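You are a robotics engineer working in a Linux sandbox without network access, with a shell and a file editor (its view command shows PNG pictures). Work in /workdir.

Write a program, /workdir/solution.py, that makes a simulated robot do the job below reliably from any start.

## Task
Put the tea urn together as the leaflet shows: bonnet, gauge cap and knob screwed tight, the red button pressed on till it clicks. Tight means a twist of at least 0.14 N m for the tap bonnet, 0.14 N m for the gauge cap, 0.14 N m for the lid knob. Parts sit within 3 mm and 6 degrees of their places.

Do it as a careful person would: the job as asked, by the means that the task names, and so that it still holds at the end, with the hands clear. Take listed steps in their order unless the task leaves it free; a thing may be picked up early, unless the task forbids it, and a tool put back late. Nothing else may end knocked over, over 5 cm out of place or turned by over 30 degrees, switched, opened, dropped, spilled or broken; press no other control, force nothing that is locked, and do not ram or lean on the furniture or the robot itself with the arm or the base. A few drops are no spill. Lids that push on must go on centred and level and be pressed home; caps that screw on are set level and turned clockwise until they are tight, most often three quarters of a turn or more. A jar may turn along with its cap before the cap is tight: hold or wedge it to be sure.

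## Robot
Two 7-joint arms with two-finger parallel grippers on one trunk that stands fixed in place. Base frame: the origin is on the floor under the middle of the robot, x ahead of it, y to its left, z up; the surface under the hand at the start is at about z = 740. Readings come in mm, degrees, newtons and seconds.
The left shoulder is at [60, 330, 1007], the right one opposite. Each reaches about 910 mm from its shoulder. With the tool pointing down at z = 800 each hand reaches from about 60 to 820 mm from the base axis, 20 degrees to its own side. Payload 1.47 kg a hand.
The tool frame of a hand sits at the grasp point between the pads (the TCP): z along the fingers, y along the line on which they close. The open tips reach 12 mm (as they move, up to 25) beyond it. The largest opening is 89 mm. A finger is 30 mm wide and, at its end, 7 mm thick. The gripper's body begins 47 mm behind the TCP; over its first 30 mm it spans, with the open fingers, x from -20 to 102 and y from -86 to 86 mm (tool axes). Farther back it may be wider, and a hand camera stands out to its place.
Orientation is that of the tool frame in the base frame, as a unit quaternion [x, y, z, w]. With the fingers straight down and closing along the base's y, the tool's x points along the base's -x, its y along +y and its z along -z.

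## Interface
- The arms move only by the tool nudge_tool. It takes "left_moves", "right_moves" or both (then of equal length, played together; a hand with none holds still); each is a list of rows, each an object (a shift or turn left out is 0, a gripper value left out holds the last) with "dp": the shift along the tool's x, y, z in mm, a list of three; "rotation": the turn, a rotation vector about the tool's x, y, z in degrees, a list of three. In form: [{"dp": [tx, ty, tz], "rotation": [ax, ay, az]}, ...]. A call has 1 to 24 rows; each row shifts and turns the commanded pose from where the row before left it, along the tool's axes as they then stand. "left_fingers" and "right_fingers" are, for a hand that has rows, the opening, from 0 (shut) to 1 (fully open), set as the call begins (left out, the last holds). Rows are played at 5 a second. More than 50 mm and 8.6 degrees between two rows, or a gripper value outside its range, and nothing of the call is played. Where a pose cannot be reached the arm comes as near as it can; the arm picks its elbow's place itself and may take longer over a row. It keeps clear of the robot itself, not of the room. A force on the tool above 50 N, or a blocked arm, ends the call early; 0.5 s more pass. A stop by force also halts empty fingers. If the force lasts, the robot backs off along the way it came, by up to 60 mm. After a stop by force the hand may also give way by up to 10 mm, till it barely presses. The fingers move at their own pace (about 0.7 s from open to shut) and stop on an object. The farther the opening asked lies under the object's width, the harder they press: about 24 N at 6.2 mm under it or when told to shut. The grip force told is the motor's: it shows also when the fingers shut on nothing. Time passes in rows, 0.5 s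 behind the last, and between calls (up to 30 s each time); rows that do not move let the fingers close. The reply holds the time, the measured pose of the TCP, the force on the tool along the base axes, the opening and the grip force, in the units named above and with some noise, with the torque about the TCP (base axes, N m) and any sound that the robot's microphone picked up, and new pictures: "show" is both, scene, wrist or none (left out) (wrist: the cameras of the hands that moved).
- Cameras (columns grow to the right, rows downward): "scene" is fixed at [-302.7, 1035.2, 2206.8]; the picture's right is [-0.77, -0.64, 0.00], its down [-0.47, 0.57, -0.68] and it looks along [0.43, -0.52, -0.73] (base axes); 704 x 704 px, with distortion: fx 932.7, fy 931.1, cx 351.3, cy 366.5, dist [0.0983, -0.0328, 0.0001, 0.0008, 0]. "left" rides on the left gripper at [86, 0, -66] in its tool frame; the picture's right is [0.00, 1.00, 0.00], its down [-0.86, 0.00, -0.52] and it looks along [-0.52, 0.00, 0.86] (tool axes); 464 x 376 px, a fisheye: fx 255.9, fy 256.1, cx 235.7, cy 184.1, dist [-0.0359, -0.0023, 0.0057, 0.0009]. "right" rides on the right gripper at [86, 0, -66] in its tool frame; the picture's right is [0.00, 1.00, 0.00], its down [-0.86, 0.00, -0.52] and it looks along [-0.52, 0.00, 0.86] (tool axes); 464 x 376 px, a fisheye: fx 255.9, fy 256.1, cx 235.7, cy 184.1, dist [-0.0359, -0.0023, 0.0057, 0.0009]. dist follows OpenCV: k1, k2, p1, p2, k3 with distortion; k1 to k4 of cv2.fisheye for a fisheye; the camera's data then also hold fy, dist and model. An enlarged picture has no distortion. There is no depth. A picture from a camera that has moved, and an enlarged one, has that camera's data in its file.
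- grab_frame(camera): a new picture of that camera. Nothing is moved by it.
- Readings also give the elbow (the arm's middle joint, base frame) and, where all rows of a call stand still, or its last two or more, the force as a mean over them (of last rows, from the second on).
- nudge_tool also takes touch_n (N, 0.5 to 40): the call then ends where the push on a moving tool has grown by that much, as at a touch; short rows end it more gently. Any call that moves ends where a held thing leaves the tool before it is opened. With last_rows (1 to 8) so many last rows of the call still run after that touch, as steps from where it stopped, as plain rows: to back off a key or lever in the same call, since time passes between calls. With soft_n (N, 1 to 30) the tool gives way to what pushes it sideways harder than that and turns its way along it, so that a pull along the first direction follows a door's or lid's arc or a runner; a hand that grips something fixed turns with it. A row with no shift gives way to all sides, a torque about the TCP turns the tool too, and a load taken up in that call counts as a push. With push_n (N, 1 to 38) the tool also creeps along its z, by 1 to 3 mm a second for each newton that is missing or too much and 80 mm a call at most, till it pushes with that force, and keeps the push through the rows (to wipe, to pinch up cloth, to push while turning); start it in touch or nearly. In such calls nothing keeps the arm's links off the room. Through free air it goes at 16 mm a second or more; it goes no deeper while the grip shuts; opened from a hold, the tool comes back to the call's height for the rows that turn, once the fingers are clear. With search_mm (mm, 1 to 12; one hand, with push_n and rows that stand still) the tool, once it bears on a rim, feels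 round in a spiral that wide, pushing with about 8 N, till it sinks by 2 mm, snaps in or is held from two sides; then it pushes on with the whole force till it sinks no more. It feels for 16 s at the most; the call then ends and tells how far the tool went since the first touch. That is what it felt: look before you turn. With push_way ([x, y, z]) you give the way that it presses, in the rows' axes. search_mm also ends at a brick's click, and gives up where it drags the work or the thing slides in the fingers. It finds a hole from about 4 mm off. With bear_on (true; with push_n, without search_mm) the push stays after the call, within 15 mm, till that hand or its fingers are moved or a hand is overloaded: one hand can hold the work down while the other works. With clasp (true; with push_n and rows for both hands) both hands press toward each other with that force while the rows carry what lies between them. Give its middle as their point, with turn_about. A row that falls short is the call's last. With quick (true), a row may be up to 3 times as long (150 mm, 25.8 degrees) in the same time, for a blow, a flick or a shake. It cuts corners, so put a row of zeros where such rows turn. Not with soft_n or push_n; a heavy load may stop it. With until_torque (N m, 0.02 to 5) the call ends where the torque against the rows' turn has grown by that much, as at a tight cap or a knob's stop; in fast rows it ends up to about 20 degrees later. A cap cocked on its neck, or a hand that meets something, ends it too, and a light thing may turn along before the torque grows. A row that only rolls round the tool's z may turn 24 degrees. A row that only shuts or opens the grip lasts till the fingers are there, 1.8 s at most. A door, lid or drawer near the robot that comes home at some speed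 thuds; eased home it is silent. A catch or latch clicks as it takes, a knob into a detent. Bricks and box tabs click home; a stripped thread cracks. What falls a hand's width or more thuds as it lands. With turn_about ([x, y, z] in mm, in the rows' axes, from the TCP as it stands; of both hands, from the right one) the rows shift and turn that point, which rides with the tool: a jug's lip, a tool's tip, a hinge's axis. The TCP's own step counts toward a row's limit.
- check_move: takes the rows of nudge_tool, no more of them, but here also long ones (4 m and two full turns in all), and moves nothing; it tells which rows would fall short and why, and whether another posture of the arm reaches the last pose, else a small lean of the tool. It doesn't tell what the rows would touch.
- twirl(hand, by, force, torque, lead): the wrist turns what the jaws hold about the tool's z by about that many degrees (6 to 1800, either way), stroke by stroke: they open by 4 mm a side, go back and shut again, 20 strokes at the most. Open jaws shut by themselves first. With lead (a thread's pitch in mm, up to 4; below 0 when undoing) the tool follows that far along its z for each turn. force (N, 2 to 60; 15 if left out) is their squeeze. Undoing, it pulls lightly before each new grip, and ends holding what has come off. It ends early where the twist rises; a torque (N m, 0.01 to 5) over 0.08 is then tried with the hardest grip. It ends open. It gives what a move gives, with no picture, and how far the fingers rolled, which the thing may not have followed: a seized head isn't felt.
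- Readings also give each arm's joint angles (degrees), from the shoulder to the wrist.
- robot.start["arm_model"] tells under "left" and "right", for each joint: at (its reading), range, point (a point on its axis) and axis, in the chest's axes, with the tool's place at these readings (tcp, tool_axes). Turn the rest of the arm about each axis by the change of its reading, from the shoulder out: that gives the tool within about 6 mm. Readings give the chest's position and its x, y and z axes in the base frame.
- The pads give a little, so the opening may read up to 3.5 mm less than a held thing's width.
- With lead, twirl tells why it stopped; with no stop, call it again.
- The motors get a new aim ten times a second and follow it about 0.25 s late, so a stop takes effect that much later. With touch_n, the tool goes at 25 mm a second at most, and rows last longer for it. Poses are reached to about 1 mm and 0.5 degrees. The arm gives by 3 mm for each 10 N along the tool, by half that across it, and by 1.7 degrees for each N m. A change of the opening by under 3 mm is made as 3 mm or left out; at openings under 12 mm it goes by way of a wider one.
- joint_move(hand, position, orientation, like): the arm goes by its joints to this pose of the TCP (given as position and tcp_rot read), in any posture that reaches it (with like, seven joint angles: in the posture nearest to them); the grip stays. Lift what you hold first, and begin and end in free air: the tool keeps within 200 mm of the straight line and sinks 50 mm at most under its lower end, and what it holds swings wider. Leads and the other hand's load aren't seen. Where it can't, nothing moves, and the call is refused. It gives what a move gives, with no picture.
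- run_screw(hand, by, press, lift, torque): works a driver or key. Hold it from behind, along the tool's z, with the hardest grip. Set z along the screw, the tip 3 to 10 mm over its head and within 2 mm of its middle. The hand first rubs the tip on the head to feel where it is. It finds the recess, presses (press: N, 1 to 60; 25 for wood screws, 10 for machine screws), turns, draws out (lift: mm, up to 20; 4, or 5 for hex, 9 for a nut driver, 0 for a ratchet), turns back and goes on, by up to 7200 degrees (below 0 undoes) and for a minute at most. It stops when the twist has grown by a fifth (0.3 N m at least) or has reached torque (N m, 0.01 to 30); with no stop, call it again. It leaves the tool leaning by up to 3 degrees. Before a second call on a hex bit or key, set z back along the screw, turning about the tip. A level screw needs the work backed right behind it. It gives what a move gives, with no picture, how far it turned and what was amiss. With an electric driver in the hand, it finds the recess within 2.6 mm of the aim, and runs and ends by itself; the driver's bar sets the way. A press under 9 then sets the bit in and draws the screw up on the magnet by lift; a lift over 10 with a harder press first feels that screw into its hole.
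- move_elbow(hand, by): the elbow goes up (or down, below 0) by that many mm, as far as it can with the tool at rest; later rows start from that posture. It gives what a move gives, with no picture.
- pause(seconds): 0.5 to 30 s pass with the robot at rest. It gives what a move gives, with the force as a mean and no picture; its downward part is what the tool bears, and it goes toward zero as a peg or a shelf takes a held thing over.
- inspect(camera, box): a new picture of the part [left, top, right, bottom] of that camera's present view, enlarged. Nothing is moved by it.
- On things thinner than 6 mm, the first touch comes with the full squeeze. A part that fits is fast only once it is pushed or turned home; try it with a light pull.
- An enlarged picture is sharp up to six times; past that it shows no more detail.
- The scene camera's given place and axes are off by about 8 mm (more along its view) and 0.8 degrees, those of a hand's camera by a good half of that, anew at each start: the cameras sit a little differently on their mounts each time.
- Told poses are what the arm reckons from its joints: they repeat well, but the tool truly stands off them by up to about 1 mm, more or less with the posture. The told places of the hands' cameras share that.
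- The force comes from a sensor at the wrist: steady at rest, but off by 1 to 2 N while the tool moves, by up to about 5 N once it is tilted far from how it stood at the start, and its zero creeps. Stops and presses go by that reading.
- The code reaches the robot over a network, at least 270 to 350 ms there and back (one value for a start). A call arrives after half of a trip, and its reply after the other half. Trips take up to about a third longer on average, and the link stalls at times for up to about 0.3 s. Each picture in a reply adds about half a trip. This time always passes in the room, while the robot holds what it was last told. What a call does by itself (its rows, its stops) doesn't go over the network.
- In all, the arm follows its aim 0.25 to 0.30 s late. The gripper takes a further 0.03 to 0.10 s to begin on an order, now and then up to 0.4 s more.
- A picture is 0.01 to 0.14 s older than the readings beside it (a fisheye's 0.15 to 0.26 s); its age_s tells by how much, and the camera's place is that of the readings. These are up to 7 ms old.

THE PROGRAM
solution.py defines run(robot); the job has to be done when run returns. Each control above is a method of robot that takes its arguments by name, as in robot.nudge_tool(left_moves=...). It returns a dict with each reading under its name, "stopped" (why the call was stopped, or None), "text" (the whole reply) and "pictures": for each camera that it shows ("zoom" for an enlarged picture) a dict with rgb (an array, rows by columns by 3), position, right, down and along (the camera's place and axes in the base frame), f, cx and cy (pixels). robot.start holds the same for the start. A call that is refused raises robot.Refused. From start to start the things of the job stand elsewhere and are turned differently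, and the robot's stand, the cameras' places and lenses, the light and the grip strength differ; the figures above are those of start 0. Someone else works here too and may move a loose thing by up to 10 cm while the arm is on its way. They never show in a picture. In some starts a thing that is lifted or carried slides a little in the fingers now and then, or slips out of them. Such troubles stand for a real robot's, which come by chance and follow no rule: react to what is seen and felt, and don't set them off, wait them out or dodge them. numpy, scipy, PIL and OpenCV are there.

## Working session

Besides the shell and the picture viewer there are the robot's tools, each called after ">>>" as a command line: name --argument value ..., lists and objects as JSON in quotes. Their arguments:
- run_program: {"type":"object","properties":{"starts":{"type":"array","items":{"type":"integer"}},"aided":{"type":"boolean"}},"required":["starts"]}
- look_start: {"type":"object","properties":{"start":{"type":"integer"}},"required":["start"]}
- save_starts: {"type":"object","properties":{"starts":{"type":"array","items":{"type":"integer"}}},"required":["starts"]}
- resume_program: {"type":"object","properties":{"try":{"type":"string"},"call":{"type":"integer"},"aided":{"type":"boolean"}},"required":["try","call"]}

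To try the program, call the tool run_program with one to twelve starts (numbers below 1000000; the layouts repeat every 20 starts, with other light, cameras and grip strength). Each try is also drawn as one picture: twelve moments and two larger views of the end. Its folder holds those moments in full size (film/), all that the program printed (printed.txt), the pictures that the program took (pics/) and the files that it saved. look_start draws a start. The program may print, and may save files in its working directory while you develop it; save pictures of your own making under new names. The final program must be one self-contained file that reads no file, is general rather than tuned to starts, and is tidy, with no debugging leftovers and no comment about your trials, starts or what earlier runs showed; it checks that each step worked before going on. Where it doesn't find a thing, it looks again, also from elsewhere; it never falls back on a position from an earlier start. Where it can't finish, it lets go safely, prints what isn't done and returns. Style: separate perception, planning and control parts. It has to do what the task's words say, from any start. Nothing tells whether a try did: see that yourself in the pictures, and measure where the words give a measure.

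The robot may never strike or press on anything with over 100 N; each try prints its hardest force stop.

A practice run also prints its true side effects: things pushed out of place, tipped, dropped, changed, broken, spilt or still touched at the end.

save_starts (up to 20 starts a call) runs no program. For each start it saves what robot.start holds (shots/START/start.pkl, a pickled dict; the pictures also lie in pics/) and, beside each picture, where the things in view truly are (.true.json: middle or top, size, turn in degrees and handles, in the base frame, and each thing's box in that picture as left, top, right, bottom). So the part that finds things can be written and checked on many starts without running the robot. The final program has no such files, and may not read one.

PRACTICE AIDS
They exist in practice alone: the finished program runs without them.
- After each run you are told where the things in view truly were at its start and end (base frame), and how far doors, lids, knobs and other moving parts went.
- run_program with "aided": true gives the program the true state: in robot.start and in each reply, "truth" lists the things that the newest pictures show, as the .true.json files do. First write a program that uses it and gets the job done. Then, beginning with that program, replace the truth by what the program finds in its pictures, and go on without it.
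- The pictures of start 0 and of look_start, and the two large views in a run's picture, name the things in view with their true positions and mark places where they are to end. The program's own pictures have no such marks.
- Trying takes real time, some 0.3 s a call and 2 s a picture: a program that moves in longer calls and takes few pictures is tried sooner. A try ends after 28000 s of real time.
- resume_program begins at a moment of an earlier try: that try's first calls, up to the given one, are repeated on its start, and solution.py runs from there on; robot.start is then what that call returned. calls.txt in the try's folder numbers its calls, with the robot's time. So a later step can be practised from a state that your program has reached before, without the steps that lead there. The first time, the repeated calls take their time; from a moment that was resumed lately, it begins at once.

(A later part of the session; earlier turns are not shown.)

```bash
cd /workdir && cat src/00_geometry.py src/10_models.py
```

```text
"""Puts the tea urn together in the leaflet's order.

Parts of this file: geometry, models, perception, planning, control, the job.
Units are mm, degrees, newtons and N m. A pose is a 4 x 4 matrix in the base frame.
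"""
import itertools
import math
from dataclasses import dataclass, field, replace
from functools import cached_property

import cv2
import numpy as np
from scipy.optimize import linear_sum_assignment
from scipy.spatial.transform import Rotation

# ======================================================================================
# Geometry
# ======================================================================================

UP = np.array([0.0, 0.0, 1.0])


def shift(x=0.0, y=0.0, z=0.0):
    pose = np.eye(4)
    pose[:3, 3] = x, y, z
    return pose


def turn(x=0.0, y=0.0, z=0.0):
    """The turn given by a rotation vector in degrees."""
    pose = np.eye(4)
    pose[:3, :3] = cv2.Rodrigues(np.radians([x, y, z]))[0]
    return pose


def nudge(values):
    """The pose of six values: a shift and a rotation vector."""
    return shift(*values[:3]) @ turn(*values[3:6])


def about(point, pose):
    """The same motion with this point for its origin."""
    return shift(*point) @ pose @ shift(*np.negative(point))


def inverse(pose):
    return np.linalg.inv(pose)


def apply(pose, points):
    return np.asarray(points, float) @ pose[:3, :3].T + pose[:3, 3]


def place_of(pose):
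    return pose[:3, 3].copy()


def rotation_of(pose):
    return np.degrees(Rotation.from_matrix(pose[:3, :3]).as_rotvec())


def yaw_of(pose):
    return math.degrees(math.atan2(pose[1, 0], pose[0, 0]))


def tilt_of(pose):
    return math.degrees(math.acos(np.clip(pose[2, 2], -1, 1)))


def wrap(angle, period=360.0):
    return (angle + period / 2) % period - period / 2


def norm(vector):
    return float(np.linalg.norm(vector))


def unit(vectors):
    return vectors / (np.linalg.norm(vectors, axis=-1, keepdims=True) + 1e-12)


def blend(first, second, share):
    """The pose that lies this share of the straight way from one pose to another."""
    pose = first @ turn(*(share * rotation_of(inverse(first) @ second)))
    pose[:3, 3] = (1 - share) * first[:3, 3] + share * second[:3, 3]
    return pose


def mismatch(first, second):
    """How far two poses are apart, a degree counting as a millimetre and a half."""
    return max(norm((first - second)[:3, 3]), 1.5 * norm(rotation_of(inverse(first) @ second)))


def line(first, last, step, swivel=8.0):
    """Poses along the straight way, at most a step and a swivel apart, the first left out."""
    count = math.ceil(max(norm((last - first)[:3, 3]) / step, norm(rotation_of(inverse(first) @ last)) / swivel, 1))
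    return [blend(first, last, (i + 1) / count) for i in range(count)]


def attitude(yaw, pitch=0.0):
    """Fingers down. At yaw 0 the camera is on the robot's side; pitch leans the hand to that side."""
    return turn(z=yaw) @ turn(y=180 - pitch)


@dataclass(frozen=True)
class Tube:
    """An upright cylinder, hollow if it has an inner radius."""
    outer: float
    low: float
    high: float
    inner: float = 0.0
    at: tuple = (0.0, 0.0)

    def distance(self, points):
        radius = np.hypot(points[..., 0] - self.at[0], points[..., 1] - self.at[1])
        across = np.maximum(radius - self.outer, self.inner - radius) if self.inner else radius - self.outer
        along = np.maximum(self.low - points[..., 2], points[..., 2] - self.high)
        return np.hypot(np.maximum(across, 0), np.maximum(along, 0)) + np.minimum(np.maximum(across, along), 0)

    def outline(self, eye):
        """Its two flanks, as an eye at this place sees them."""
        towards = eye[:2] - self.at
        lean = math.acos(min(1.0, self.outer / max(norm(towards), 1e-6)))
        angles = math.atan2(towards[1], towards[0]) + np.array([-lean, lean])
        sides = np.add(self.at, self.outer * np.stack([np.cos(angles), np.sin(angles)], axis=1))
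        return np.vstack([segment((*side, self.low), (*side, self.high)) for side in sides])

    def skin(self, step):
        return np.vstack([circle(self.outer, z, self.at, step)[:, :3] for z in spaced(self.low, self.high, step)])


@dataclass(frozen=True)
class Block:
    """A box given by its spans along x, y and z."""
    x: tuple
    y: tuple
    z: tuple

    def distance(self, points):
        spans = np.sort([self.x, self.y, self.z])
        beyond = np.maximum(spans[:, 0] - points, points - spans[:, 1])
        return np.linalg.norm(np.maximum(beyond, 0), axis=-1) + np.minimum(beyond.max(axis=-1), 0)

    def skin(self, step):
        points = np.array(list(itertools.product(*(spaced(*span, step) for span in (self.x, self.y, self.z)))))
        return points[self.distance(points) > -1e-6]


@dataclass(frozen=True)
class Puck:
    """An upright cylinder with rounded edges. One that is open below stands on something else."""
    outer: float
    low: float
    high: float
    rounding: float
    open_below: bool = False

    def distance(self, points):
        core = Tube(self.outer - self.rounding, self.low + self.rounding, self.high - self.rounding)
        return core.distance(points) - self.rounding

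    def skin(self, step):
        return Tube(self.outer, self.low, self.high).skin(step)

    def outline(self, eye):
        rows = circle(self.outer, (self.low + self.high) / 2)
        outward = rows[:, :3] * (1, 1, 0) / self.outer
        towards = eye - rows[:, :3]
        slope = np.arctan2(-(towards * outward).sum(axis=1), towards[:, 2])
        rows[:, :3] = outward * (self.outer - self.rounding * (1 - np.cos(slope)))[:, None]
        rows[:, 2] = np.where(slope > 0, self.high - self.rounding, self.low + self.rounding) + self.rounding * np.sin(slope)
        flanks = Tube(self.outer, self.low + self.rounding, self.high - self.rounding).outline(eye)
        return np.vstack([rows[slope > 0] if self.open_below else rows, flanks])


@dataclass(frozen=True)
class Ground:
    """Things of unknown height, given by each cell's distance from the ground that they cover."""
    gaps: np.ndarray
    corner: tuple
    step: float

    def distance(self, points):
        cells = ((points[:, :2] - self.corner) / self.step).astype(int)
        columns, rows = np.clip(cells, 0, np.array(self.gaps.shape[::-1]) - 1).T
        return self.gaps[rows, columns]


def spaced(first, last, step):
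    return np.linspace(first, last, math.ceil(abs(last - first) / step) + 1)


def circle(radius, z, at=(0.0, 0.0), step=None):
    """Edge points of a level circle, as rows of place and direction."""
    count = math.ceil(2 * math.pi * radius / step) if step else int(24 + radius)
    angle = np.arange(count) * 2 * math.pi / count
    cos, sin = np.cos(angle), np.sin(angle)
    return np.stack([at[0] + radius * cos, at[1] + radius * sin, 0 * cos + z, -sin, cos, 0 * cos], axis=1)


def segment(first, last):
    first, last = np.array(first, float), np.array(last, float)
    count = int(4 + norm(last - first) / 4)
    shares = np.linspace(0.1, 0.9, count)[:, None]
    return np.hstack([first + shares * (last - first), np.tile(unit(last - first), (count, 1))])


def rectangle(x, y, z):
    corners = [(x[0], y[0], z), (x[1], y[0], z), (x[1], y[1], z), (x[0], y[1], z)]
    return np.vstack([segment(corners[i - 1], corners[i]) for i in range(4)])


def uprights(xs, ys, z):
    return np.vstack([segment((x, y, z[0]), (x, y, z[1])) for x in xs for y in ys])


@dataclass(frozen=True)
class Shape:
    """Solids (they hide things and are kept clear of) and the edges that show in pictures.

    Pucks show their outlines, and the tubes listed as rounds their flanks, wherever the eye is.
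    """
    solids: list
    edges: list = ()
    rounds: list = ()

    def distance(self, points):
        return np.min([solid.distance(points) for solid in self.solids], axis=0)

    def skin(self, step=8.0):
        return np.vstack([solid.skin(step) for solid in self.solids])

    @cached_property
    def size(self):
        """How far it reaches from its origin."""
        return float(np.linalg.norm(self.skin(40), axis=1).max())

    def outline(self, eye):
        """The edge points that an eye at this place in the shape's frame would look for."""
        pucks = [solid for solid in self.solids if isinstance(solid, Puck)]
        return np.vstack([*self.edges, *(body.outline(eye) for body in (*pucks, *self.rounds))])

    def hides(self, points, eye):
        """Which points this shape hides from the eye, all in its own frame."""
        ways = unit(eye - points)
        ends = np.linalg.norm(eye - points, axis=1) - 5
        gone, hidden = np.full(len(points), 1.0), np.zeros(len(points), bool)
        for _ in range(40):
            clear = self.distance(points + gone[:, None] * ways)
            hidden |= (clear < -0.15) & (gone < ends)
            gone += np.maximum(clear, 0.7)
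        return hidden


# ======================================================================================
# Models: the urn, its parts and the hand
# ======================================================================================

TABLE = 740.0

# The urn's frame lies on the table under the middle of its body; the tap points along -x.
TAP, GAUGE, MIDDLE = (-140.0, 0.0), (0.0, -110.0), (0.0, 0.0)
TAP_TOP, GAUGE_TOP, SOCKET_TOP, RIM_TOP, LEDGE = 145.0, 256.0, 125.0, 251.0, 232.5


def both(span):
    return span, (-span[1], -span[0])


def mouth(outer, inner, top, depth, at=MIDDLE):
    wall = Tube(outer, top - depth, top, inner, at)
    return Shape([wall], [circle(outer, top, at), circle(inner, top, at)], [wall])


def hub_disc(radius, height):
    hub = Tube(9, 3, height, 5)
    return Shape([Tube(radius, 0, 3, 5), hub], [circle(radius, 3), circle(9, height), circle(5, height)], [hub])


PLATE = Shape(
    [Block((-186, 85), (-84, 84), (0, 6))] + [Block((-178, -101), y, (6, 12)) for y in both((29.9, 34))],
    [segment((-186, -84, z), (-186, 84, z)) for z in (0, 6)]
    + [segment((-186, y, 6), (-60, y, 6)) for y in (-84, 84)])
RAILS = Shape(
    PLATE.solids,
    PLATE.edges[1:] + [segment((-178, y, 11.6), (-101, y, 11.6)) for y in (-34, -30, 30, 34)]
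    + [uprights([-178.2], (-34.2, -29.8, 29.8, 34.2), (7, 11))])
TAP_MOUTH = mouth(12.6, 9.9, TAP_TOP, 17, TAP)
GAUGE_MOUTH = mouth(10.5, 7.9, GAUGE_TOP, 16, GAUGE)
GAUGE_SOCKET = mouth(10.5, 7.9, SOCKET_TOP, 16, GAUGE)
RIM = Shape([Tube(83.5, 228, RIM_TOP, 81), Tube(83.5, 228, LEDGE, 72)], [circle(83.5, RIM_TOP), circle(72, LEDGE)])
URN = Shape(
    [*PLATE.solids, *RIM.solids, Tube(75, 0, 110), Tube(75, 110, LEDGE, 72),
     Tube(12.6, 112, TAP_TOP, 9.9, TAP), Tube(6, 98, 112, 0, TAP), Block((-130, -70), (-7, 7), (116, 130)),
     Tube(10.5, 236, GAUGE_TOP, 7.9, GAUGE), Block((-5, 5), (-100, -82), (238, 247)),
     Tube(10.5, 103, SOCKET_TOP, 7.9, GAUGE), Block((-4, 4), (-100, -72), (110, 120))],
    [*PLATE.edges, *RIM.edges, *TAP_MOUTH.edges, *GAUGE_MOUTH.edges])

PAN = Shape(
    [Block((-37.4, 37.4), (-27.9, 27.9), (0, 3))]
    + [Block(x, (-27.9, 27.9), (0, 20)) for x in both((34.5, 37.4))]
    + [Block((-37.4, 37.4), y, (0, 20)) for y in both((25, 27.9))],
    [rectangle((-37.4, 37.4), (-27.9, 27.9), z) for z in (0, 20)] + [rectangle((-34.5, 34.5), (-25, 25), 20)])
GRID = Shape(
    [Block((-33.5, 33.5), (-24, 24), (11, 14))]
    + [Block((-33.5, 33.5), y, (0, 14)) for y in both((21, 24))]
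    + [Block(x, (-8, 8), (14, 27)) for x in both((29.5, 33.5))],
    [rectangle((-33.5, 33.5), (-24, 24), 14)] + [rectangle(x, (-8, 8), 27) for x in both((29.5, 33.5))]
    + [rectangle((-33.5, 33.5), y, 0) for y in both((21, 24))]
    + [segment((x, -21, 11), (x, 21, 11)) for x in (-33.5, 33.5)]
    + [uprights((-33.5, 33.5), (-24, -21, 21, 24), (0, 12)), uprights((-33, -29.5, 29.5, 33), (-8, 8), (15, 27))])
PLUNGER = Shape([Puck(8.2, 0, 12, 0.1), Puck(4.05, 11, 46, 1.4, open_below=True)])
SPRING = Shape([Puck(7.05, 0.3, 12.5, 0.1)])
BONNET = Shape([Puck(16.9, 0, 16.3, 2)], [circle(4.7, 16.3)])
BUTTON = Shape([Puck(10.9, 0, 14, 1.6)])
GLASS = Shape([Tube(6, 0, 155, 3)], [circle(6, 155), circle(3.2, 155), circle(6, 0)], [Tube(6, 0, 155)])
HOLDER = Shape([Block((-25, 25), (-25, 25), (0, 35))], [rectangle((-25, 25), (-25, 25), 35)])
CAP = Shape([Puck(15, 0, 27.8, 1.3)])
STEM = Shape([Tube(25, 0, 5), Tube(13, 52, 55), Tube(4.5, 0, 118), Tube(3, 0, 122)],
             [circle(25, 5), circle(13, 55), circle(3, 122)], [Tube(4.5, 12, 52), Tube(4.5, 55, 118)])
BASKET = Shape([Tube(55, 0, 45, 53), Tube(55, 0, 3.5, 5)], [circle(55, 45), circle(4.9, 3.5), circle(55, 0)])
RING = Shape([Tube(79.5, 0, 10, 72)], [circle(radius, z) for radius in (72, 79.5) for z in (0, 10)])
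LID = Shape([Tube(79.7, 0, 3), Tube(40, 0, 14), Tube(10, 0, 29), Tube(2.5, 0, 39)],
            [circle(79.7, 3), circle(10, 29), circle(2.5, 39)], [Tube(10, 19, 29), Tube(2.5, 29, 39)])
KNOB = Shape([Puck(18, 0, 22, 2)])

# The upper ends of fitted parts that others go over, in the parts' own frames.
PLUNGER_TIP = Shape([Puck(4.05, 28, 46, 1.4, open_below=True)])
STEM_TIP = Shape([Tube(4.5, 100, 118), Tube(3, 100, 122)], [circle(3, 122)], [Tube(4.5, 104, 118)])
STUD = Shape(LID.solids[2:], LID.edges[1:], LID.rounds)


@dataclass(frozen=True)
class Gate:
    """Something that a part has to pass on its way down."""
    shape: Shape
    level: float                    # how high the part's foot is when the two meet
    place: tuple = (0.0, 0.0, 0.0)  # of the shape, in the urn's frame


@dataclass(frozen=True, eq=False)
class Part:
    """A part of the urn. Its frame lies in the middle of its foot."""
    name: str
    shape: Shape
    site: tuple            # where its foot belongs, in the urn's frame
    gates: tuple
    width: float           # what the pads take between them
    floor: float           # how far down on it the finger tips may reach
    pitches: tuple         # how far the hand may lean while it holds it
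    grips: tuple = ((0.0, 0.0),)
    oblong: bool = False
    colour: str = None     # for telling it from things of like shape
    stands: float = 0.0    # height of its foot above the table while it waits
    drop: float = 0.0      # how far above its site the fingers have to let it go
    thread: float = 0.0    # how far it sinks as it is screwed on
    lead: float = 2.0      # how far it sinks with each turn
    push: float = 4.0      # how hard it is pressed down as it is tightened
    aside: float = 0.0     # how far it is held aside so that it doesn't hide its gates

    @cached_property
    def skin(self):
        return self.shape.skin()

    @property
    def sign(self):
        """The shape that it is found by on the table."""
        return HOLDER if self.stands else self.shape

    @property
    def radius(self):
        return float(np.hypot(*self.skin[:, :2].T).max())

    @property
    def height(self):
        return float(self.skin[:, 2].max())

    @property
    def rest(self):
        """How high its foot is at the end of the way down."""
        return self.site[2] + self.drop + self.thread

    @property
    def hover(self):
        """Where it is held, from its site, while the hand looks at both."""
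        foot = 290 if self.aside else max(54, self.gates[0].level + 12 + 0.4 * self.radius)
        return np.array([-30.0 * self.oblong, 0, foot - self.site[2]])

    @property
    def over(self):
        """How high its foot is as it comes in over its site."""
        return max(self.gates[0].level, RIM_TOP if self.aside else 0) + 11

    @property
    def entry(self):
        """From where the hand comes to that place: the pan and its grid go in under the tap."""
        return np.array([-32.0 * self.oblong, 0, 0])


PAN_SITE, PLUNGER_SITE, STEM_SITE, LID_SITE = (*TAP, 6), (*TAP, 122), (*MIDDLE, 110), (*MIDDLE, 242.7)
OVER_STEM, INTO_RIM = (Gate(STEM_TIP, 232, STEM_SITE),), (Gate(RIM, RIM_TOP),)
LEANING, ANY_LEAN = (10, 18), (0, 12, 24)
PARTS = [
    Part("drip pan", PAN, PAN_SITE, (Gate(RAILS, 12.5),),
         width=56, floor=9, pitches=(32,), grips=((-29, 0),), oblong=True),
    Part("drip grid", GRID, (*TAP, 10), (Gate(PAN, 26, PAN_SITE),),
         width=16, floor=18.3, pitches=(28,), grips=((-31.5, 0),), oblong=True),
    Part("tap plunger", PLUNGER, PLUNGER_SITE, (Gate(TAP_MOUTH, TAP_TOP),),
         width=8, floor=30, pitches=LEANING),
    Part("tap spring", SPRING, (*TAP, 134), (Gate(PLUNGER_TIP, 168, PLUNGER_SITE),),
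         width=14, floor=5, pitches=LEANING, drop=8),
    Part("tap bonnet", BONNET, (*TAP, 136), (Gate(PLUNGER_TIP, 156, PLUNGER_SITE), Gate(TAP_MOUTH, TAP_TOP)),
         width=34, floor=2.5, pitches=LEANING, colour="black", thread=6),
    Part("red tap button", BUTTON, (*TAP, 159), (Gate(PLUNGER_TIP, 168, PLUNGER_SITE),),
         width=22, floor=3, pitches=LEANING, colour="red"),
    Part("gauge tube", GLASS, (*GAUGE, 116), (Gate(GAUGE_MOUTH, GAUGE_TOP), Gate(GAUGE_SOCKET, SOCKET_TOP)),
         width=12, floor=141, pitches=(*ANY_LEAN, 36), stands=5, drop=3),
    Part("gauge cap", CAP, (*GAUGE, 248), (Gate(GAUGE_MOUTH, GAUGE_TOP + 0.4),),
         width=30, floor=12, pitches=ANY_LEAN, colour="blue", thread=6),
    Part("pump stem", STEM, STEM_SITE, INTO_RIM,
         width=9, floor=100, pitches=ANY_LEAN),
    Part("leaf basket", BASKET, (*MIDDLE, 165), OVER_STEM,
         width=5, floor=34, pitches=(0,), grips=((0, 53), (0, -53)), drop=15, aside=60),
    Part("white filter disc", hub_disc(49, 32), (*MIDDLE, 169), OVER_STEM,
         width=18, floor=17, pitches=(0, 12), aside=55),
    Part("water spreader", hub_disc(57, 16), (*MIDDLE, 210), OVER_STEM,
         width=18, floor=5, pitches=(0, 12), aside=60),
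    Part("sealing ring", RING, (*MIDDLE, LEDGE), INTO_RIM,
         width=9, floor=5, pitches=(0,), grips=((0, 75), (0, -75)), drop=15),
    Part("urn lid", LID, LID_SITE, INTO_RIM,
         width=20, floor=19, pitches=(0, 12), aside=35),
    Part("lid knob", KNOB, (*MIDDLE, 271.5), (Gate(STUD, 281.5, LID_SITE),),
         width=36, floor=5, pitches=ANY_LEAN, colour="black", thread=5, lead=1.25, push=14),
]
(DRIP_PAN, DRIP_GRID, TAP_PLUNGER, TAP_SPRING, TAP_BONNET, TAP_BUTTON, GAUGE_TUBE, GAUGE_CAP, PUMP_STEM,
 LEAF_BASKET, FILTER_DISC, SPREADER, SEALING_RING, URN_LID, LID_KNOB) = PARTS

# The robot's own stand, from the table's level under its middle, and an arm's base under its shoulder.
PLATFORM = Shape([Block((-300, 155), (-700, 700), (-100, 0))])
ARM_BASE = Shape([Tube(85, 0, 340)])

FULL_OPENING = 88.8
PAD_HALF_WIDTH = 16.0


def tip_reach(gap):
    """How far the finger tips reach beyond the TCP: they swing on links 55 mm long."""
    return math.sqrt(55 ** 2 - (35.5 - (FULL_OPENING - gap) / 2) ** 2) - 30.0


def gripper_shape(gap):
    """The gripper, in the tool frame."""
    tip, side = tip_reach(gap), gap / 2
    solids = [Block((-26, 26), (-51, 51), (-85, -47)), Block((-37, 37), (-51, 51), (-185, -85)),
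              Block((-56, -32), (-17, 17), (-120, -83))]
    joint, knuckle = np.array([side + 11, tip - 47]), np.array([48 + 0.385 * gap, -44 - 0.34 * gap])
    solids += [Block((-16, 16), y, (tip - 41, tip)) for y in both((side, side + 7))]
    solids += [Block((-11, 11), y, (tip - 54, tip - 9)) for y in both((side, side + 14))]
    for share in np.linspace(0, 1, 4):
        y, z = joint + share * (knuckle - joint)
        solids += [Block((-10, 10), span, (z - 12, z + 7)) for span in both((y - 7, y + 7))]
    return Shape(solids)


def hand_shape(gap):
    """The gripper with its camera."""
    return Shape([*gripper_shape(gap).solids, Block((90, 110), (-13, 13), (-100, -67)), Block((37, 90), (-13, 13), (-125, -80))])
```

```bash
cd /workdir && cat src/20_perception.py
```

```text
# ======================================================================================
# Perception: fitting the models' edges to pictures
# ======================================================================================

def edge_field(image, floor):
    """The direction of the edge at each pixel, its angle doubled; about 1 long where the edge is clear."""
    dx, dy = (cv2.Sobel(image, cv2.CV_32F, *order, scale=1 / 8) for order in ((1, 0), (0, 1)))
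    xx, yy, xy = ((a * b).sum(axis=2) for a, b in ((dx, dx), (dy, dy), (dx, dy)))
    return np.dstack([yy - xx, -2 * xy]) / (xx + yy + floor ** 2)[..., None]


def doubled(directions):
    """Directions in a plane, in the form in which an edge field holds them."""
    x, y = unit(directions).T
    return np.stack([x * x - y * y, 2 * x * y], axis=1)


class View:
    """One picture with its camera."""

    def __init__(self, picture, place, mount, blockers=()):
        self.rgb = picture["rgb"]
        self.fisheye = picture.get("model") == "fisheye"
        self.focal = np.array([picture["f"], picture.get("fy", picture["f"])])
        self.centre = np.array([picture["cx"], picture["cy"]])
        self.bend = picture.get("dist")
        self.told = shift(*place)
        self.told[:3, :3] = Rotation.from_matrix(np.stack([picture[k] for k in ("right", "down", "along")], 1)).as_matrix()
        self.pose = self.told @ mount
        self.blockers = list(blockers)
        self.grain = 1.0 if self.fisheye else 1.6
        self.image = cv2.GaussianBlur(np.sqrt(self.rgb.astype(np.float32) * 255), (0, 0), 0.75 * self.grain)
        steps = np.linalg.norm(self.image[:, 1:] - self.image[:, :-1], axis=2)
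        self.noise = max(float(np.percentile(steps, 35)), 0.3)

    def pixels(self, points):
        """Where points given in the camera's frame show."""
        if self.fisheye:
            off = np.hypot(points[..., 0], points[..., 1]) + 1e-9
            angle = np.arctan2(off, points[..., 2])
            flat = points[..., :2] * (angle * np.polyval([*self.bend[::-1], 1], angle ** 2) / off)[..., None]
        else:
            flat = points[..., :2] / np.maximum(points[..., 2:], 1.0)
        return flat * self.focal + self.centre

    def project(self, points):
        return self.pixels(apply(inverse(self.pose), points))

    def inside(self, pixels, margin=3):
        height, width = self.rgb.shape[:2]
        within = (pixels > margin).all(-1) & (pixels < (width - 1 - margin, height - 1 - margin)).all(-1)
        return within & (np.linalg.norm(pixels - self.centre, axis=-1) < 250) if self.fisheye else within

    def tint(self):
        """Each pixel's brightness, redness and blueness, counted from those of the blue table."""
        red, green, blue = cv2.split(np.log(cv2.GaussianBlur(self.rgb.astype(np.float32), (0, 0), 1.0) + 4))
        tint = np.dstack([green, red - green, blue - green])
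        return tint - np.median(tint[abs(blue - red - np.percentile(blue - red, 88)) < 0.08], axis=0)

    def clear(self):
        """One for the pixels in which no blocker shows, else zero."""
        mask = np.ones(self.rgb.shape[:2], np.float32)
        for shape, pose in self.blockers:
            for solid in shape.solids:
                points = apply(inverse(self.pose) @ pose, solid.skin(15))
                points = points[unit(points)[:, 2] > 0.3]
                if len(points):
                    cv2.fillConvexPoly(mask, cv2.convexHull(self.pixels(points).astype(np.int32)), 0)
        return cv2.erode(mask, np.ones((5, 5), np.uint8))

    def edge_points(self, shape, pose):
        """The shape's edge points, in its own frame, that this view should show."""
        eye = apply(inverse(pose), place_of(self.pose))
        rows = shape.outline(eye)
        rows = rows[self.inside(self.project(apply(pose, rows[:, :3])))]
        for blocker, where in [(shape, pose), *self.blockers]:
            back = inverse(where)
            rows = rows[~blocker.hides(apply(back @ pose, rows[:, :3]), apply(back, place_of(self.pose)))]
        return rows

    def nearest_edges(self, pixels, normals, reach):
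        """How far along each normal the best edge lies, and how far it stands out of the noise."""
        offsets = np.arange(-reach - 1, reach + 1.01, 0.5) * self.grain
        spots = (pixels[:, None] + normals[:, None] * offsets[:, None]).astype(np.float32)
        along = np.stack([-normals[:, 1], normals[:, 0]], 1)[:, None].astype(np.float32) * self.grain
        profile = sum(cv2.remap(self.image, spots + k * along, None, cv2.INTER_CUBIC, borderMode=cv2.BORDER_REPLICATE)
                      for k in (-1, 0, 1)) / 3
        slope = np.linalg.norm(profile[:, 2:] - profile[:, :-2], axis=2) / self.grain
        before, here, after, offsets = slope[:, :-2], slope[:, 1:-1], slope[:, 2:], offsets[2:-2]
        merit = here * (here >= after) * (here > before) * np.exp(-0.5 * (offsets / (0.6 * reach * self.grain)) ** 2)
        best = np.arange(len(pixels)), merit.argmax(axis=1)
        fine = 0.25 * (before[best] - after[best]) / np.minimum(before[best] - 2 * here[best] + after[best], -1e-6)
        found = merit[best] > 0
        return (offsets[best[1]] / self.grain + fine) * found, here[best] * found / self.noise


@dataclass
class Fit:
    values: np.ndarray
    doubt: np.ndarray
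    support: float


def fit_edges(sightings, model, spread, values, reaches):
    """Finds the values for which the shapes' edges lie on the edges in the pictures.

    Sightings are pairs of view and shape. model(values) sets the views' poses, if it has a say in
    them, and gives each shape's pose. The values are expected within their spread around zero.
    """
    def project(trial, ahead=0.0):
        return [view.project(apply(pose, rows[:, :3] + ahead * rows[:, 3:])) / view.grain
                for (view, _), pose, rows in zip(sightings, model(trial), edges)]

    for reach in reaches:
        edges = [view.edge_points(shape, pose) for (view, shape), pose in zip(sightings, model(values))]
        if sum(map(len, edges)) < 12:
            return Fit(values, spread, 0.0)
        pixels = project(values)
        normals = [unit(ahead - here)[:, ::-1] * (1, -1) for here, ahead in zip(pixels, project(values, 0.1))]
        found = [view.nearest_edges(here * view.grain, normal, reach)
                 for (view, _), here, normal in zip(sightings, pixels, normals) if len(here)]
        offsets, strengths = (np.concatenate(column) for column in zip(*found))
        pixels, normals = np.vstack(pixels), np.vstack(normals)
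        slopes = np.stack([((np.vstack(project(values + step)) - pixels) * normals).sum(1) / 0.01
                           for step in 0.01 * np.eye(len(values))], axis=1)
        trust = np.clip(strengths / 3 - 0.6, 0, 1)
        step = np.zeros(len(values))
        for _ in range(6):
            misses = offsets - slopes @ step
            weights = trust / (1 + (misses / (0.25 * reach)) ** 2) ** 2
            normal_matrix = slopes.T @ (slopes * weights[:, None]) + np.diag(spread ** -2)
            step = np.linalg.solve(normal_matrix, slopes.T @ (weights * offsets) - values / spread ** 2)
        values = values + step
    model(values)
    return Fit(values, np.sqrt(np.diag(np.linalg.inv(normal_matrix))), float(np.mean(trust * (abs(misses) < 0.9))))


def scan(view, shape, model, spread):
    """Of a grid of values, the ones at which most of the shape's edges run along edges in the picture."""
    pose = model(0 * spread)
    rows = view.edge_points(shape, pose)
    if len(rows) < 12:
        return 0 * spread
    pixels = view.project(apply(pose, rows[:, :3]))
    ways = doubled(view.project(apply(pose, rows[:, :3] + 0.1 * rows[:, 3:])) - pixels)
    slopes = np.stack([view.project(apply(model(values), rows[:, :3])) - pixels for values in np.diag(spread)])
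    sweeps = np.sqrt((slopes ** 2).sum(axis=2).mean(axis=1))
    step = 1.5 * view.grain
    while np.prod(2 * (3 * sweeps // step) + 1) > 9000:
        step *= 1.1
    grid = np.array(list(itertools.product(*(np.arange(-(3 * sweep // step), 3 * sweep // step + 1) * step / sweep
                                             for sweep in sweeps))))
    spots = (pixels + np.tensordot(grid, slopes, 1)).astype(np.float32)
    edges = cv2.GaussianBlur(edge_field(view.image, 3 * view.noise), (0, 0), step / 2)
    scores = (cv2.remap(edges, spots, None, cv2.INTER_LINEAR) * ways).sum(axis=2).mean(axis=1)
    return grid[np.argmax(scores / max(scores.max(), 1e-3) - 0.02 * (grid ** 2).sum(axis=1))] * spread


def refine(views, shape, pose, spread, pivot=(0, 0, 0)):
    """Fits a shape's pose and tells the share of its edges that show.

    The spread tells how far it may shift along its own axes and turn about them, at the pivot.
    """
    free = np.flatnonzero(spread)
    spread = np.array(spread, float)[free]

    def moved(values):
        return pose @ about(pivot, nudge(np.eye(6)[free].T @ values))

    fit = fit_edges([(view, shape) for view in views], lambda values: [moved(values)] * len(views), spread,
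                    scan(views[0], shape, moved, spread), (6, 4, 3, 2, 1.5))
    return moved(fit.values), fit.support


# Brightness, redness and blueness of surfaces, counted from the table's.
PALETTE = {"table": (0, 0, 0), "grey": (0.1, 0.2, -0.18), "black": (-0.6, 0.18, -0.15),
           "red": (-0.5, 1.1, -0.2), "blue": (-0.3, -0.3, 0.3), "green": (0, 0, -0.9)}


def likeness(tint, colour):
    """How sure it is that a tint is of this colour rather than of another one."""
    odds = {name: np.exp(-np.linalg.norm((tint - values) * (0.4, 1, 1), axis=-1) / 0.05) for name, values in PALETTE.items()}
    return odds[colour] / sum(odds.values())


class Chart:
    """Several views, laid onto level planes over a patch of the table."""

    def __init__(self, views, low, high, step):
        self.views, self.step = views, step
        self.x, self.y = (np.arange(low[i], high[i], 4 * step)[:, None] + step * np.arange(4) for i in range(2))
        self.nodes = np.meshgrid(self.x.mean(axis=1), self.y.mean(axis=1))
        self.x, self.y = self.x.ravel(), self.y.ravel()
        self.clears, self.tints = [view.clear() for view in views], [view.tint() for view in views]
        self.planes = {}

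    def laid(self, layers, height):
        """For each view, its layer on the plane at this height, and how well it sees each spot."""
        nodes = np.dstack([*self.nodes, np.full_like(self.nodes[0], TABLE + height)])
        for view, layer, clear in zip(self.views, layers, self.clears):
            pixels = view.project(nodes)
            near = view.inside(pixels, 6) * np.minimum(1, 450 / np.linalg.norm(nodes - place_of(view.pose), axis=2)) ** 3
            pixels, near = (cv2.resize(coarse.astype(np.float32), None, fx=4, fy=4) for coarse in (pixels, near))
            flat, seen = (cv2.remap(image, pixels, None, cv2.INTER_LINEAR) for image in (layer, clear))
            yield flat, (seen * near)[..., None]

    def edges(self, height):
        if height not in self.planes:
            total, count = 0.0, 0.15
            for view, (flat, weight) in zip(self.views, self.laid([view.image for view in self.views], height)):
                total, count = total + weight * edge_field(flat, 4 * view.noise), count + weight
            self.planes[height] = total / count
        return self.planes[height]

    def mean(self, layers, height):
        laid = list(self.laid(layers, height))
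        return sum(flat.reshape(*weight.shape[:2], -1) * weight for flat, weight in laid) / (sum(weight for _, weight in laid) + 0.02)

    @cached_property
    def bare(self):
        """Where at least one view shows the table itself."""
        return np.any([(np.linalg.norm(flat[..., 1:], axis=2) < 0.1) & (weight[..., 0] > 0.1)
                       for flat, weight in self.laid(self.tints, 0)], axis=0)

    def footprints(self, things, margin):
        """Where these things stand, with a margin round each."""
        mask = np.zeros(self.bare.shape, np.uint8)
        for shape, pose in things:
            cells = (apply(pose, shape.skin(15))[:, :2] - (self.x[0], self.y[0])) / self.step
            outline = cv2.convexHull(cells.astype(np.int32))
            cv2.polylines(cv2.fillConvexPoly(mask, outline, 1), [outline], True, 1, int(2 * margin / self.step))
        return mask > 0

    def ground(self, covered):
        covered = covered.astype(np.uint8)
        outside, inside = (cv2.distanceTransform(mask, cv2.DIST_L2, 3) for mask in (1 - covered, covered))
        return Ground(np.minimum(outside - inside, 1000) * self.step, (self.x[0], self.y[0]), self.step)

    def unknown(self, things):
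        """The ground that something other than these things covers, and the ground that is not on the table."""
        bare = cv2.morphologyEx(self.bare.astype(np.uint8), cv2.MORPH_OPEN, np.ones((15, 15), np.uint8))
        table = cv2.fillConvexPoly(0 * bare, cv2.convexHull(cv2.findNonZero(bare)), 1)
        covered = ((table > bare) & ~self.footprints(things, 25)).astype(np.uint8)
        return self.ground(cv2.morphologyEx(covered, cv2.MORPH_OPEN, np.ones((21, 21), np.uint8))), self.ground(1 - table)

    def gather(self, layer, offsets, weights):
        """For each spot, the weighted sum of the layer at these offsets from it."""
        cells = np.round(offsets[:, :2] / self.step).astype(int)
        half = abs(cells).max()
        kernel = np.zeros((2 * half + 1, 2 * half + 1), np.float32)
        np.add.at(kernel, tuple((cells + half).T[::-1]), weights)
        return cv2.filter2D(layer.astype(np.float32), -1, kernel, borderType=cv2.BORDER_CONSTANT)

    def match(self, shape, yaw=0.0):
        """For each spot, how well the shape's level edges would fit if it stood there."""
        rows = shape.outline(500 * UP)
        rows = rows[(abs(rows[:, 5]) < 0.1) & ~shape.hides(rows[:, :3], 500 * UP)]
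        places, ways = apply(turn(z=yaw), rows[:, :3]), doubled(apply(turn(z=yaw), rows[:, 3:])[:, :2])
        heights = np.round(places[:, 2])
        return sum(self.gather(self.edges(height)[..., i], places[heights == height], ways[heights == height, i])
                   for height in np.unique(heights) for i in range(2)) / len(rows)

    def spot(self, row, column):
        return shift(self.x[column], self.y[row], TABLE)

    def peaks(self, scores, count):
        """Rows and columns of the highest local peaks."""
        peaks = np.argwhere(scores >= cv2.dilate(scores, np.ones((15, 15), np.uint8)))
        return peaks[np.argsort(-scores[tuple(peaks.T)])[:count]]


def find_rim(views, low, high, step):
    """Where the urn stands, roughly."""
    chart = Chart(views, low, high, step)
    return chart.spot(*chart.peaks(chart.match(RIM), 1)[0])


def rate_spots(chart, part):
    """For each spot, how well the part would fit there, and at which yaw."""
    yaws = np.arange(0, 180 if part.oblong else 90 if part.stands else 1, 6)
    matches = np.stack([chart.match(part.sign, yaw) for yaw in yaws])
    around = circle(np.hypot(*part.sign.skin()[:, :2].T).max() + 9, 0)
    scores = matches.max(axis=0) * np.minimum(1, 0.25 + chart.gather(chart.bare, around, 1 / len(around)))
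    if part.colour:
        tint = cv2.GaussianBlur(chart.mean(chart.tints, 0.7 * part.height), (0, 0), 0.3 * part.radius / chart.step)
        scores *= 0.25 + 0.75 * likeness(tint, part.colour)
    elif part.sign.size < 20:   # too small for its edges alone: it also has to be a speck on the bare table
        specks = [(np.linalg.norm(tint[..., 1:], axis=2) > 0.07).astype(np.float32) for tint in chart.tints]
        speck = cv2.GaussianBlur(chart.mean(specks, part.height / 2), (0, 0), 0.4 * part.radius / chart.step)
        scores = np.sqrt(np.maximum(scores, 0) * speck) * (1 - chart.gather(speck, 1.15 * around, 1 / len(around))) ** 2
    return scores.astype(np.float32), yaws[matches.argmax(axis=0)]


def share_out(chart, ratings):
    """Gives each part one of the likely spots, each spot once. Tells the pose of its sign and its score."""
    spots, reach = [], int(12 / chart.step)
    for peak in itertools.chain(*zip(*(chart.peaks(scores, 8) for scores, _ in ratings.values()))):
        if all(norm(peak - spot) > 2 * reach for spot in spots):
            spots.append(peak)

    def best_near(scores, spot):
        low = np.maximum(spot - reach, 0)
        window = scores[low[0]:spot[0] + reach + 1, low[1]:spot[1] + reach + 1]
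        return tuple(low + np.unravel_index(window.argmax(), window.shape))

    merits = np.array([[scores[best_near(scores, spot)] for spot in spots] for scores, _ in ratings.values()])
    for index, choice in zip(*linear_sum_assignment(-merits ** 2)):
        part, (scores, yaws) = list(ratings.items())[index]
        cell = best_near(scores, spots[choice])
        yield part, chart.spot(*cell) @ turn(z=yaws[cell]), scores[cell]


def find_parts(chart, parts, known, misses):
    """The poses of those parts that show, the large ones being looked for first.

    Known things cover their ground. Misses are pairs of a part and a place where it turned out not to be.
    """
    found, known = {}, list(known)
    for large, least in (True, 0.35), (False, 0.2):
        ratings = {part: rate_spots(chart, part) for part in parts if (part.sign.size > 40) == large}
        for part, (scores, _) in ratings.items():
            scores[chart.footprints(known, 8)] = 0
            scores[chart.footprints([(SPRING, pose) for missed, pose in misses if missed is part], 8)] *= 0.6
        for part, pose, score in share_out(chart, ratings) if ratings else ():
            log('spot', part.name, '%.2f' % score, place_of(pose)[:2])
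            if score > least:
                found[part] = pose @ shift(z=part.stands)
                known.append((part.sign, pose))
    return found


def calibrate(views, urn):
    """How a camera sits on its mount, and where the urn stands, from views of the urn from all sides."""
    def model(values):
        for view in views:
            view.pose = view.told @ nudge(values[:6])
        return [urn @ nudge([*values[6:8], 0, 0, 0, values[8]])] * len(views)

    def guess(depth):
        """First values, from where the rim shows in each view if the camera sits this much farther ahead."""
        start = depth * np.eye(9)[2]
        model(start)
        rims = [find_rim([view], place_of(urn) - 140, place_of(urn) + 140, 2.0) for view in views]
        slopes = [np.hstack([-(inverse(urn) @ view.told)[:2, :3], np.zeros((2, 3)), np.eye(2, 3)]) for view in views]
        misses = [place_of(inverse(urn) @ rim)[:2] for rim in rims]
        return start + np.linalg.lstsq(np.vstack(slopes), np.concatenate(misses), rcond=0.05)[0]

    spread, fits = np.array([6, 6, 10, 0.6, 0.6, 0.6, 20, 20, 2]), []
    for depth in 0, -11, 11, -22, 22:
        fits.append(fit_edges([(view, URN) for view in views], model, spread, guess(depth), (14, 12, 10, 8, 6, 4, 3, 2, 1.5, 1.5)))
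        log('   calfit', depth, fits[-1].values, '%.2f' % fits[-1].support)
        if fits[-1].support > 0.75:
            break
    fit = max(fits, key=lambda fit: fit.support)
    return nudge(fit.values[:6]), model(fit.values)[0], fit.support


def find_in_hand(view, part, expected, tool):
    """The pose of a held part, which may have slid or swivelled between the pads; None if it doesn't show."""
    pads = apply(inverse(expected) @ tool, (0, 0, 15))
    swivel = 1.0 * (part.oblong or abs(pads[1]) > 10)
    as_taken, support = refine([view], part.shape, expected, (1.5, 0.3, 0.3, 0.7, 1, swivel), pads)
    slid, more = refine([view], part.shape, expected, (3, 0, 3, 0, 5, 0), pads)
    slid, more = refine([view], part.shape, slid, (1.0, 0.3, 1.0, 0.7, 2, swivel), pads)
    log('   inhand', part.name, '%.2f %.2f' % (support, more), place_of(inverse(expected) @ slid), rotation_of(inverse(expected) @ slid))
    if max(support, more) < 0.25:
        return None
    return slid if more > support + 0.12 else as_taken
```

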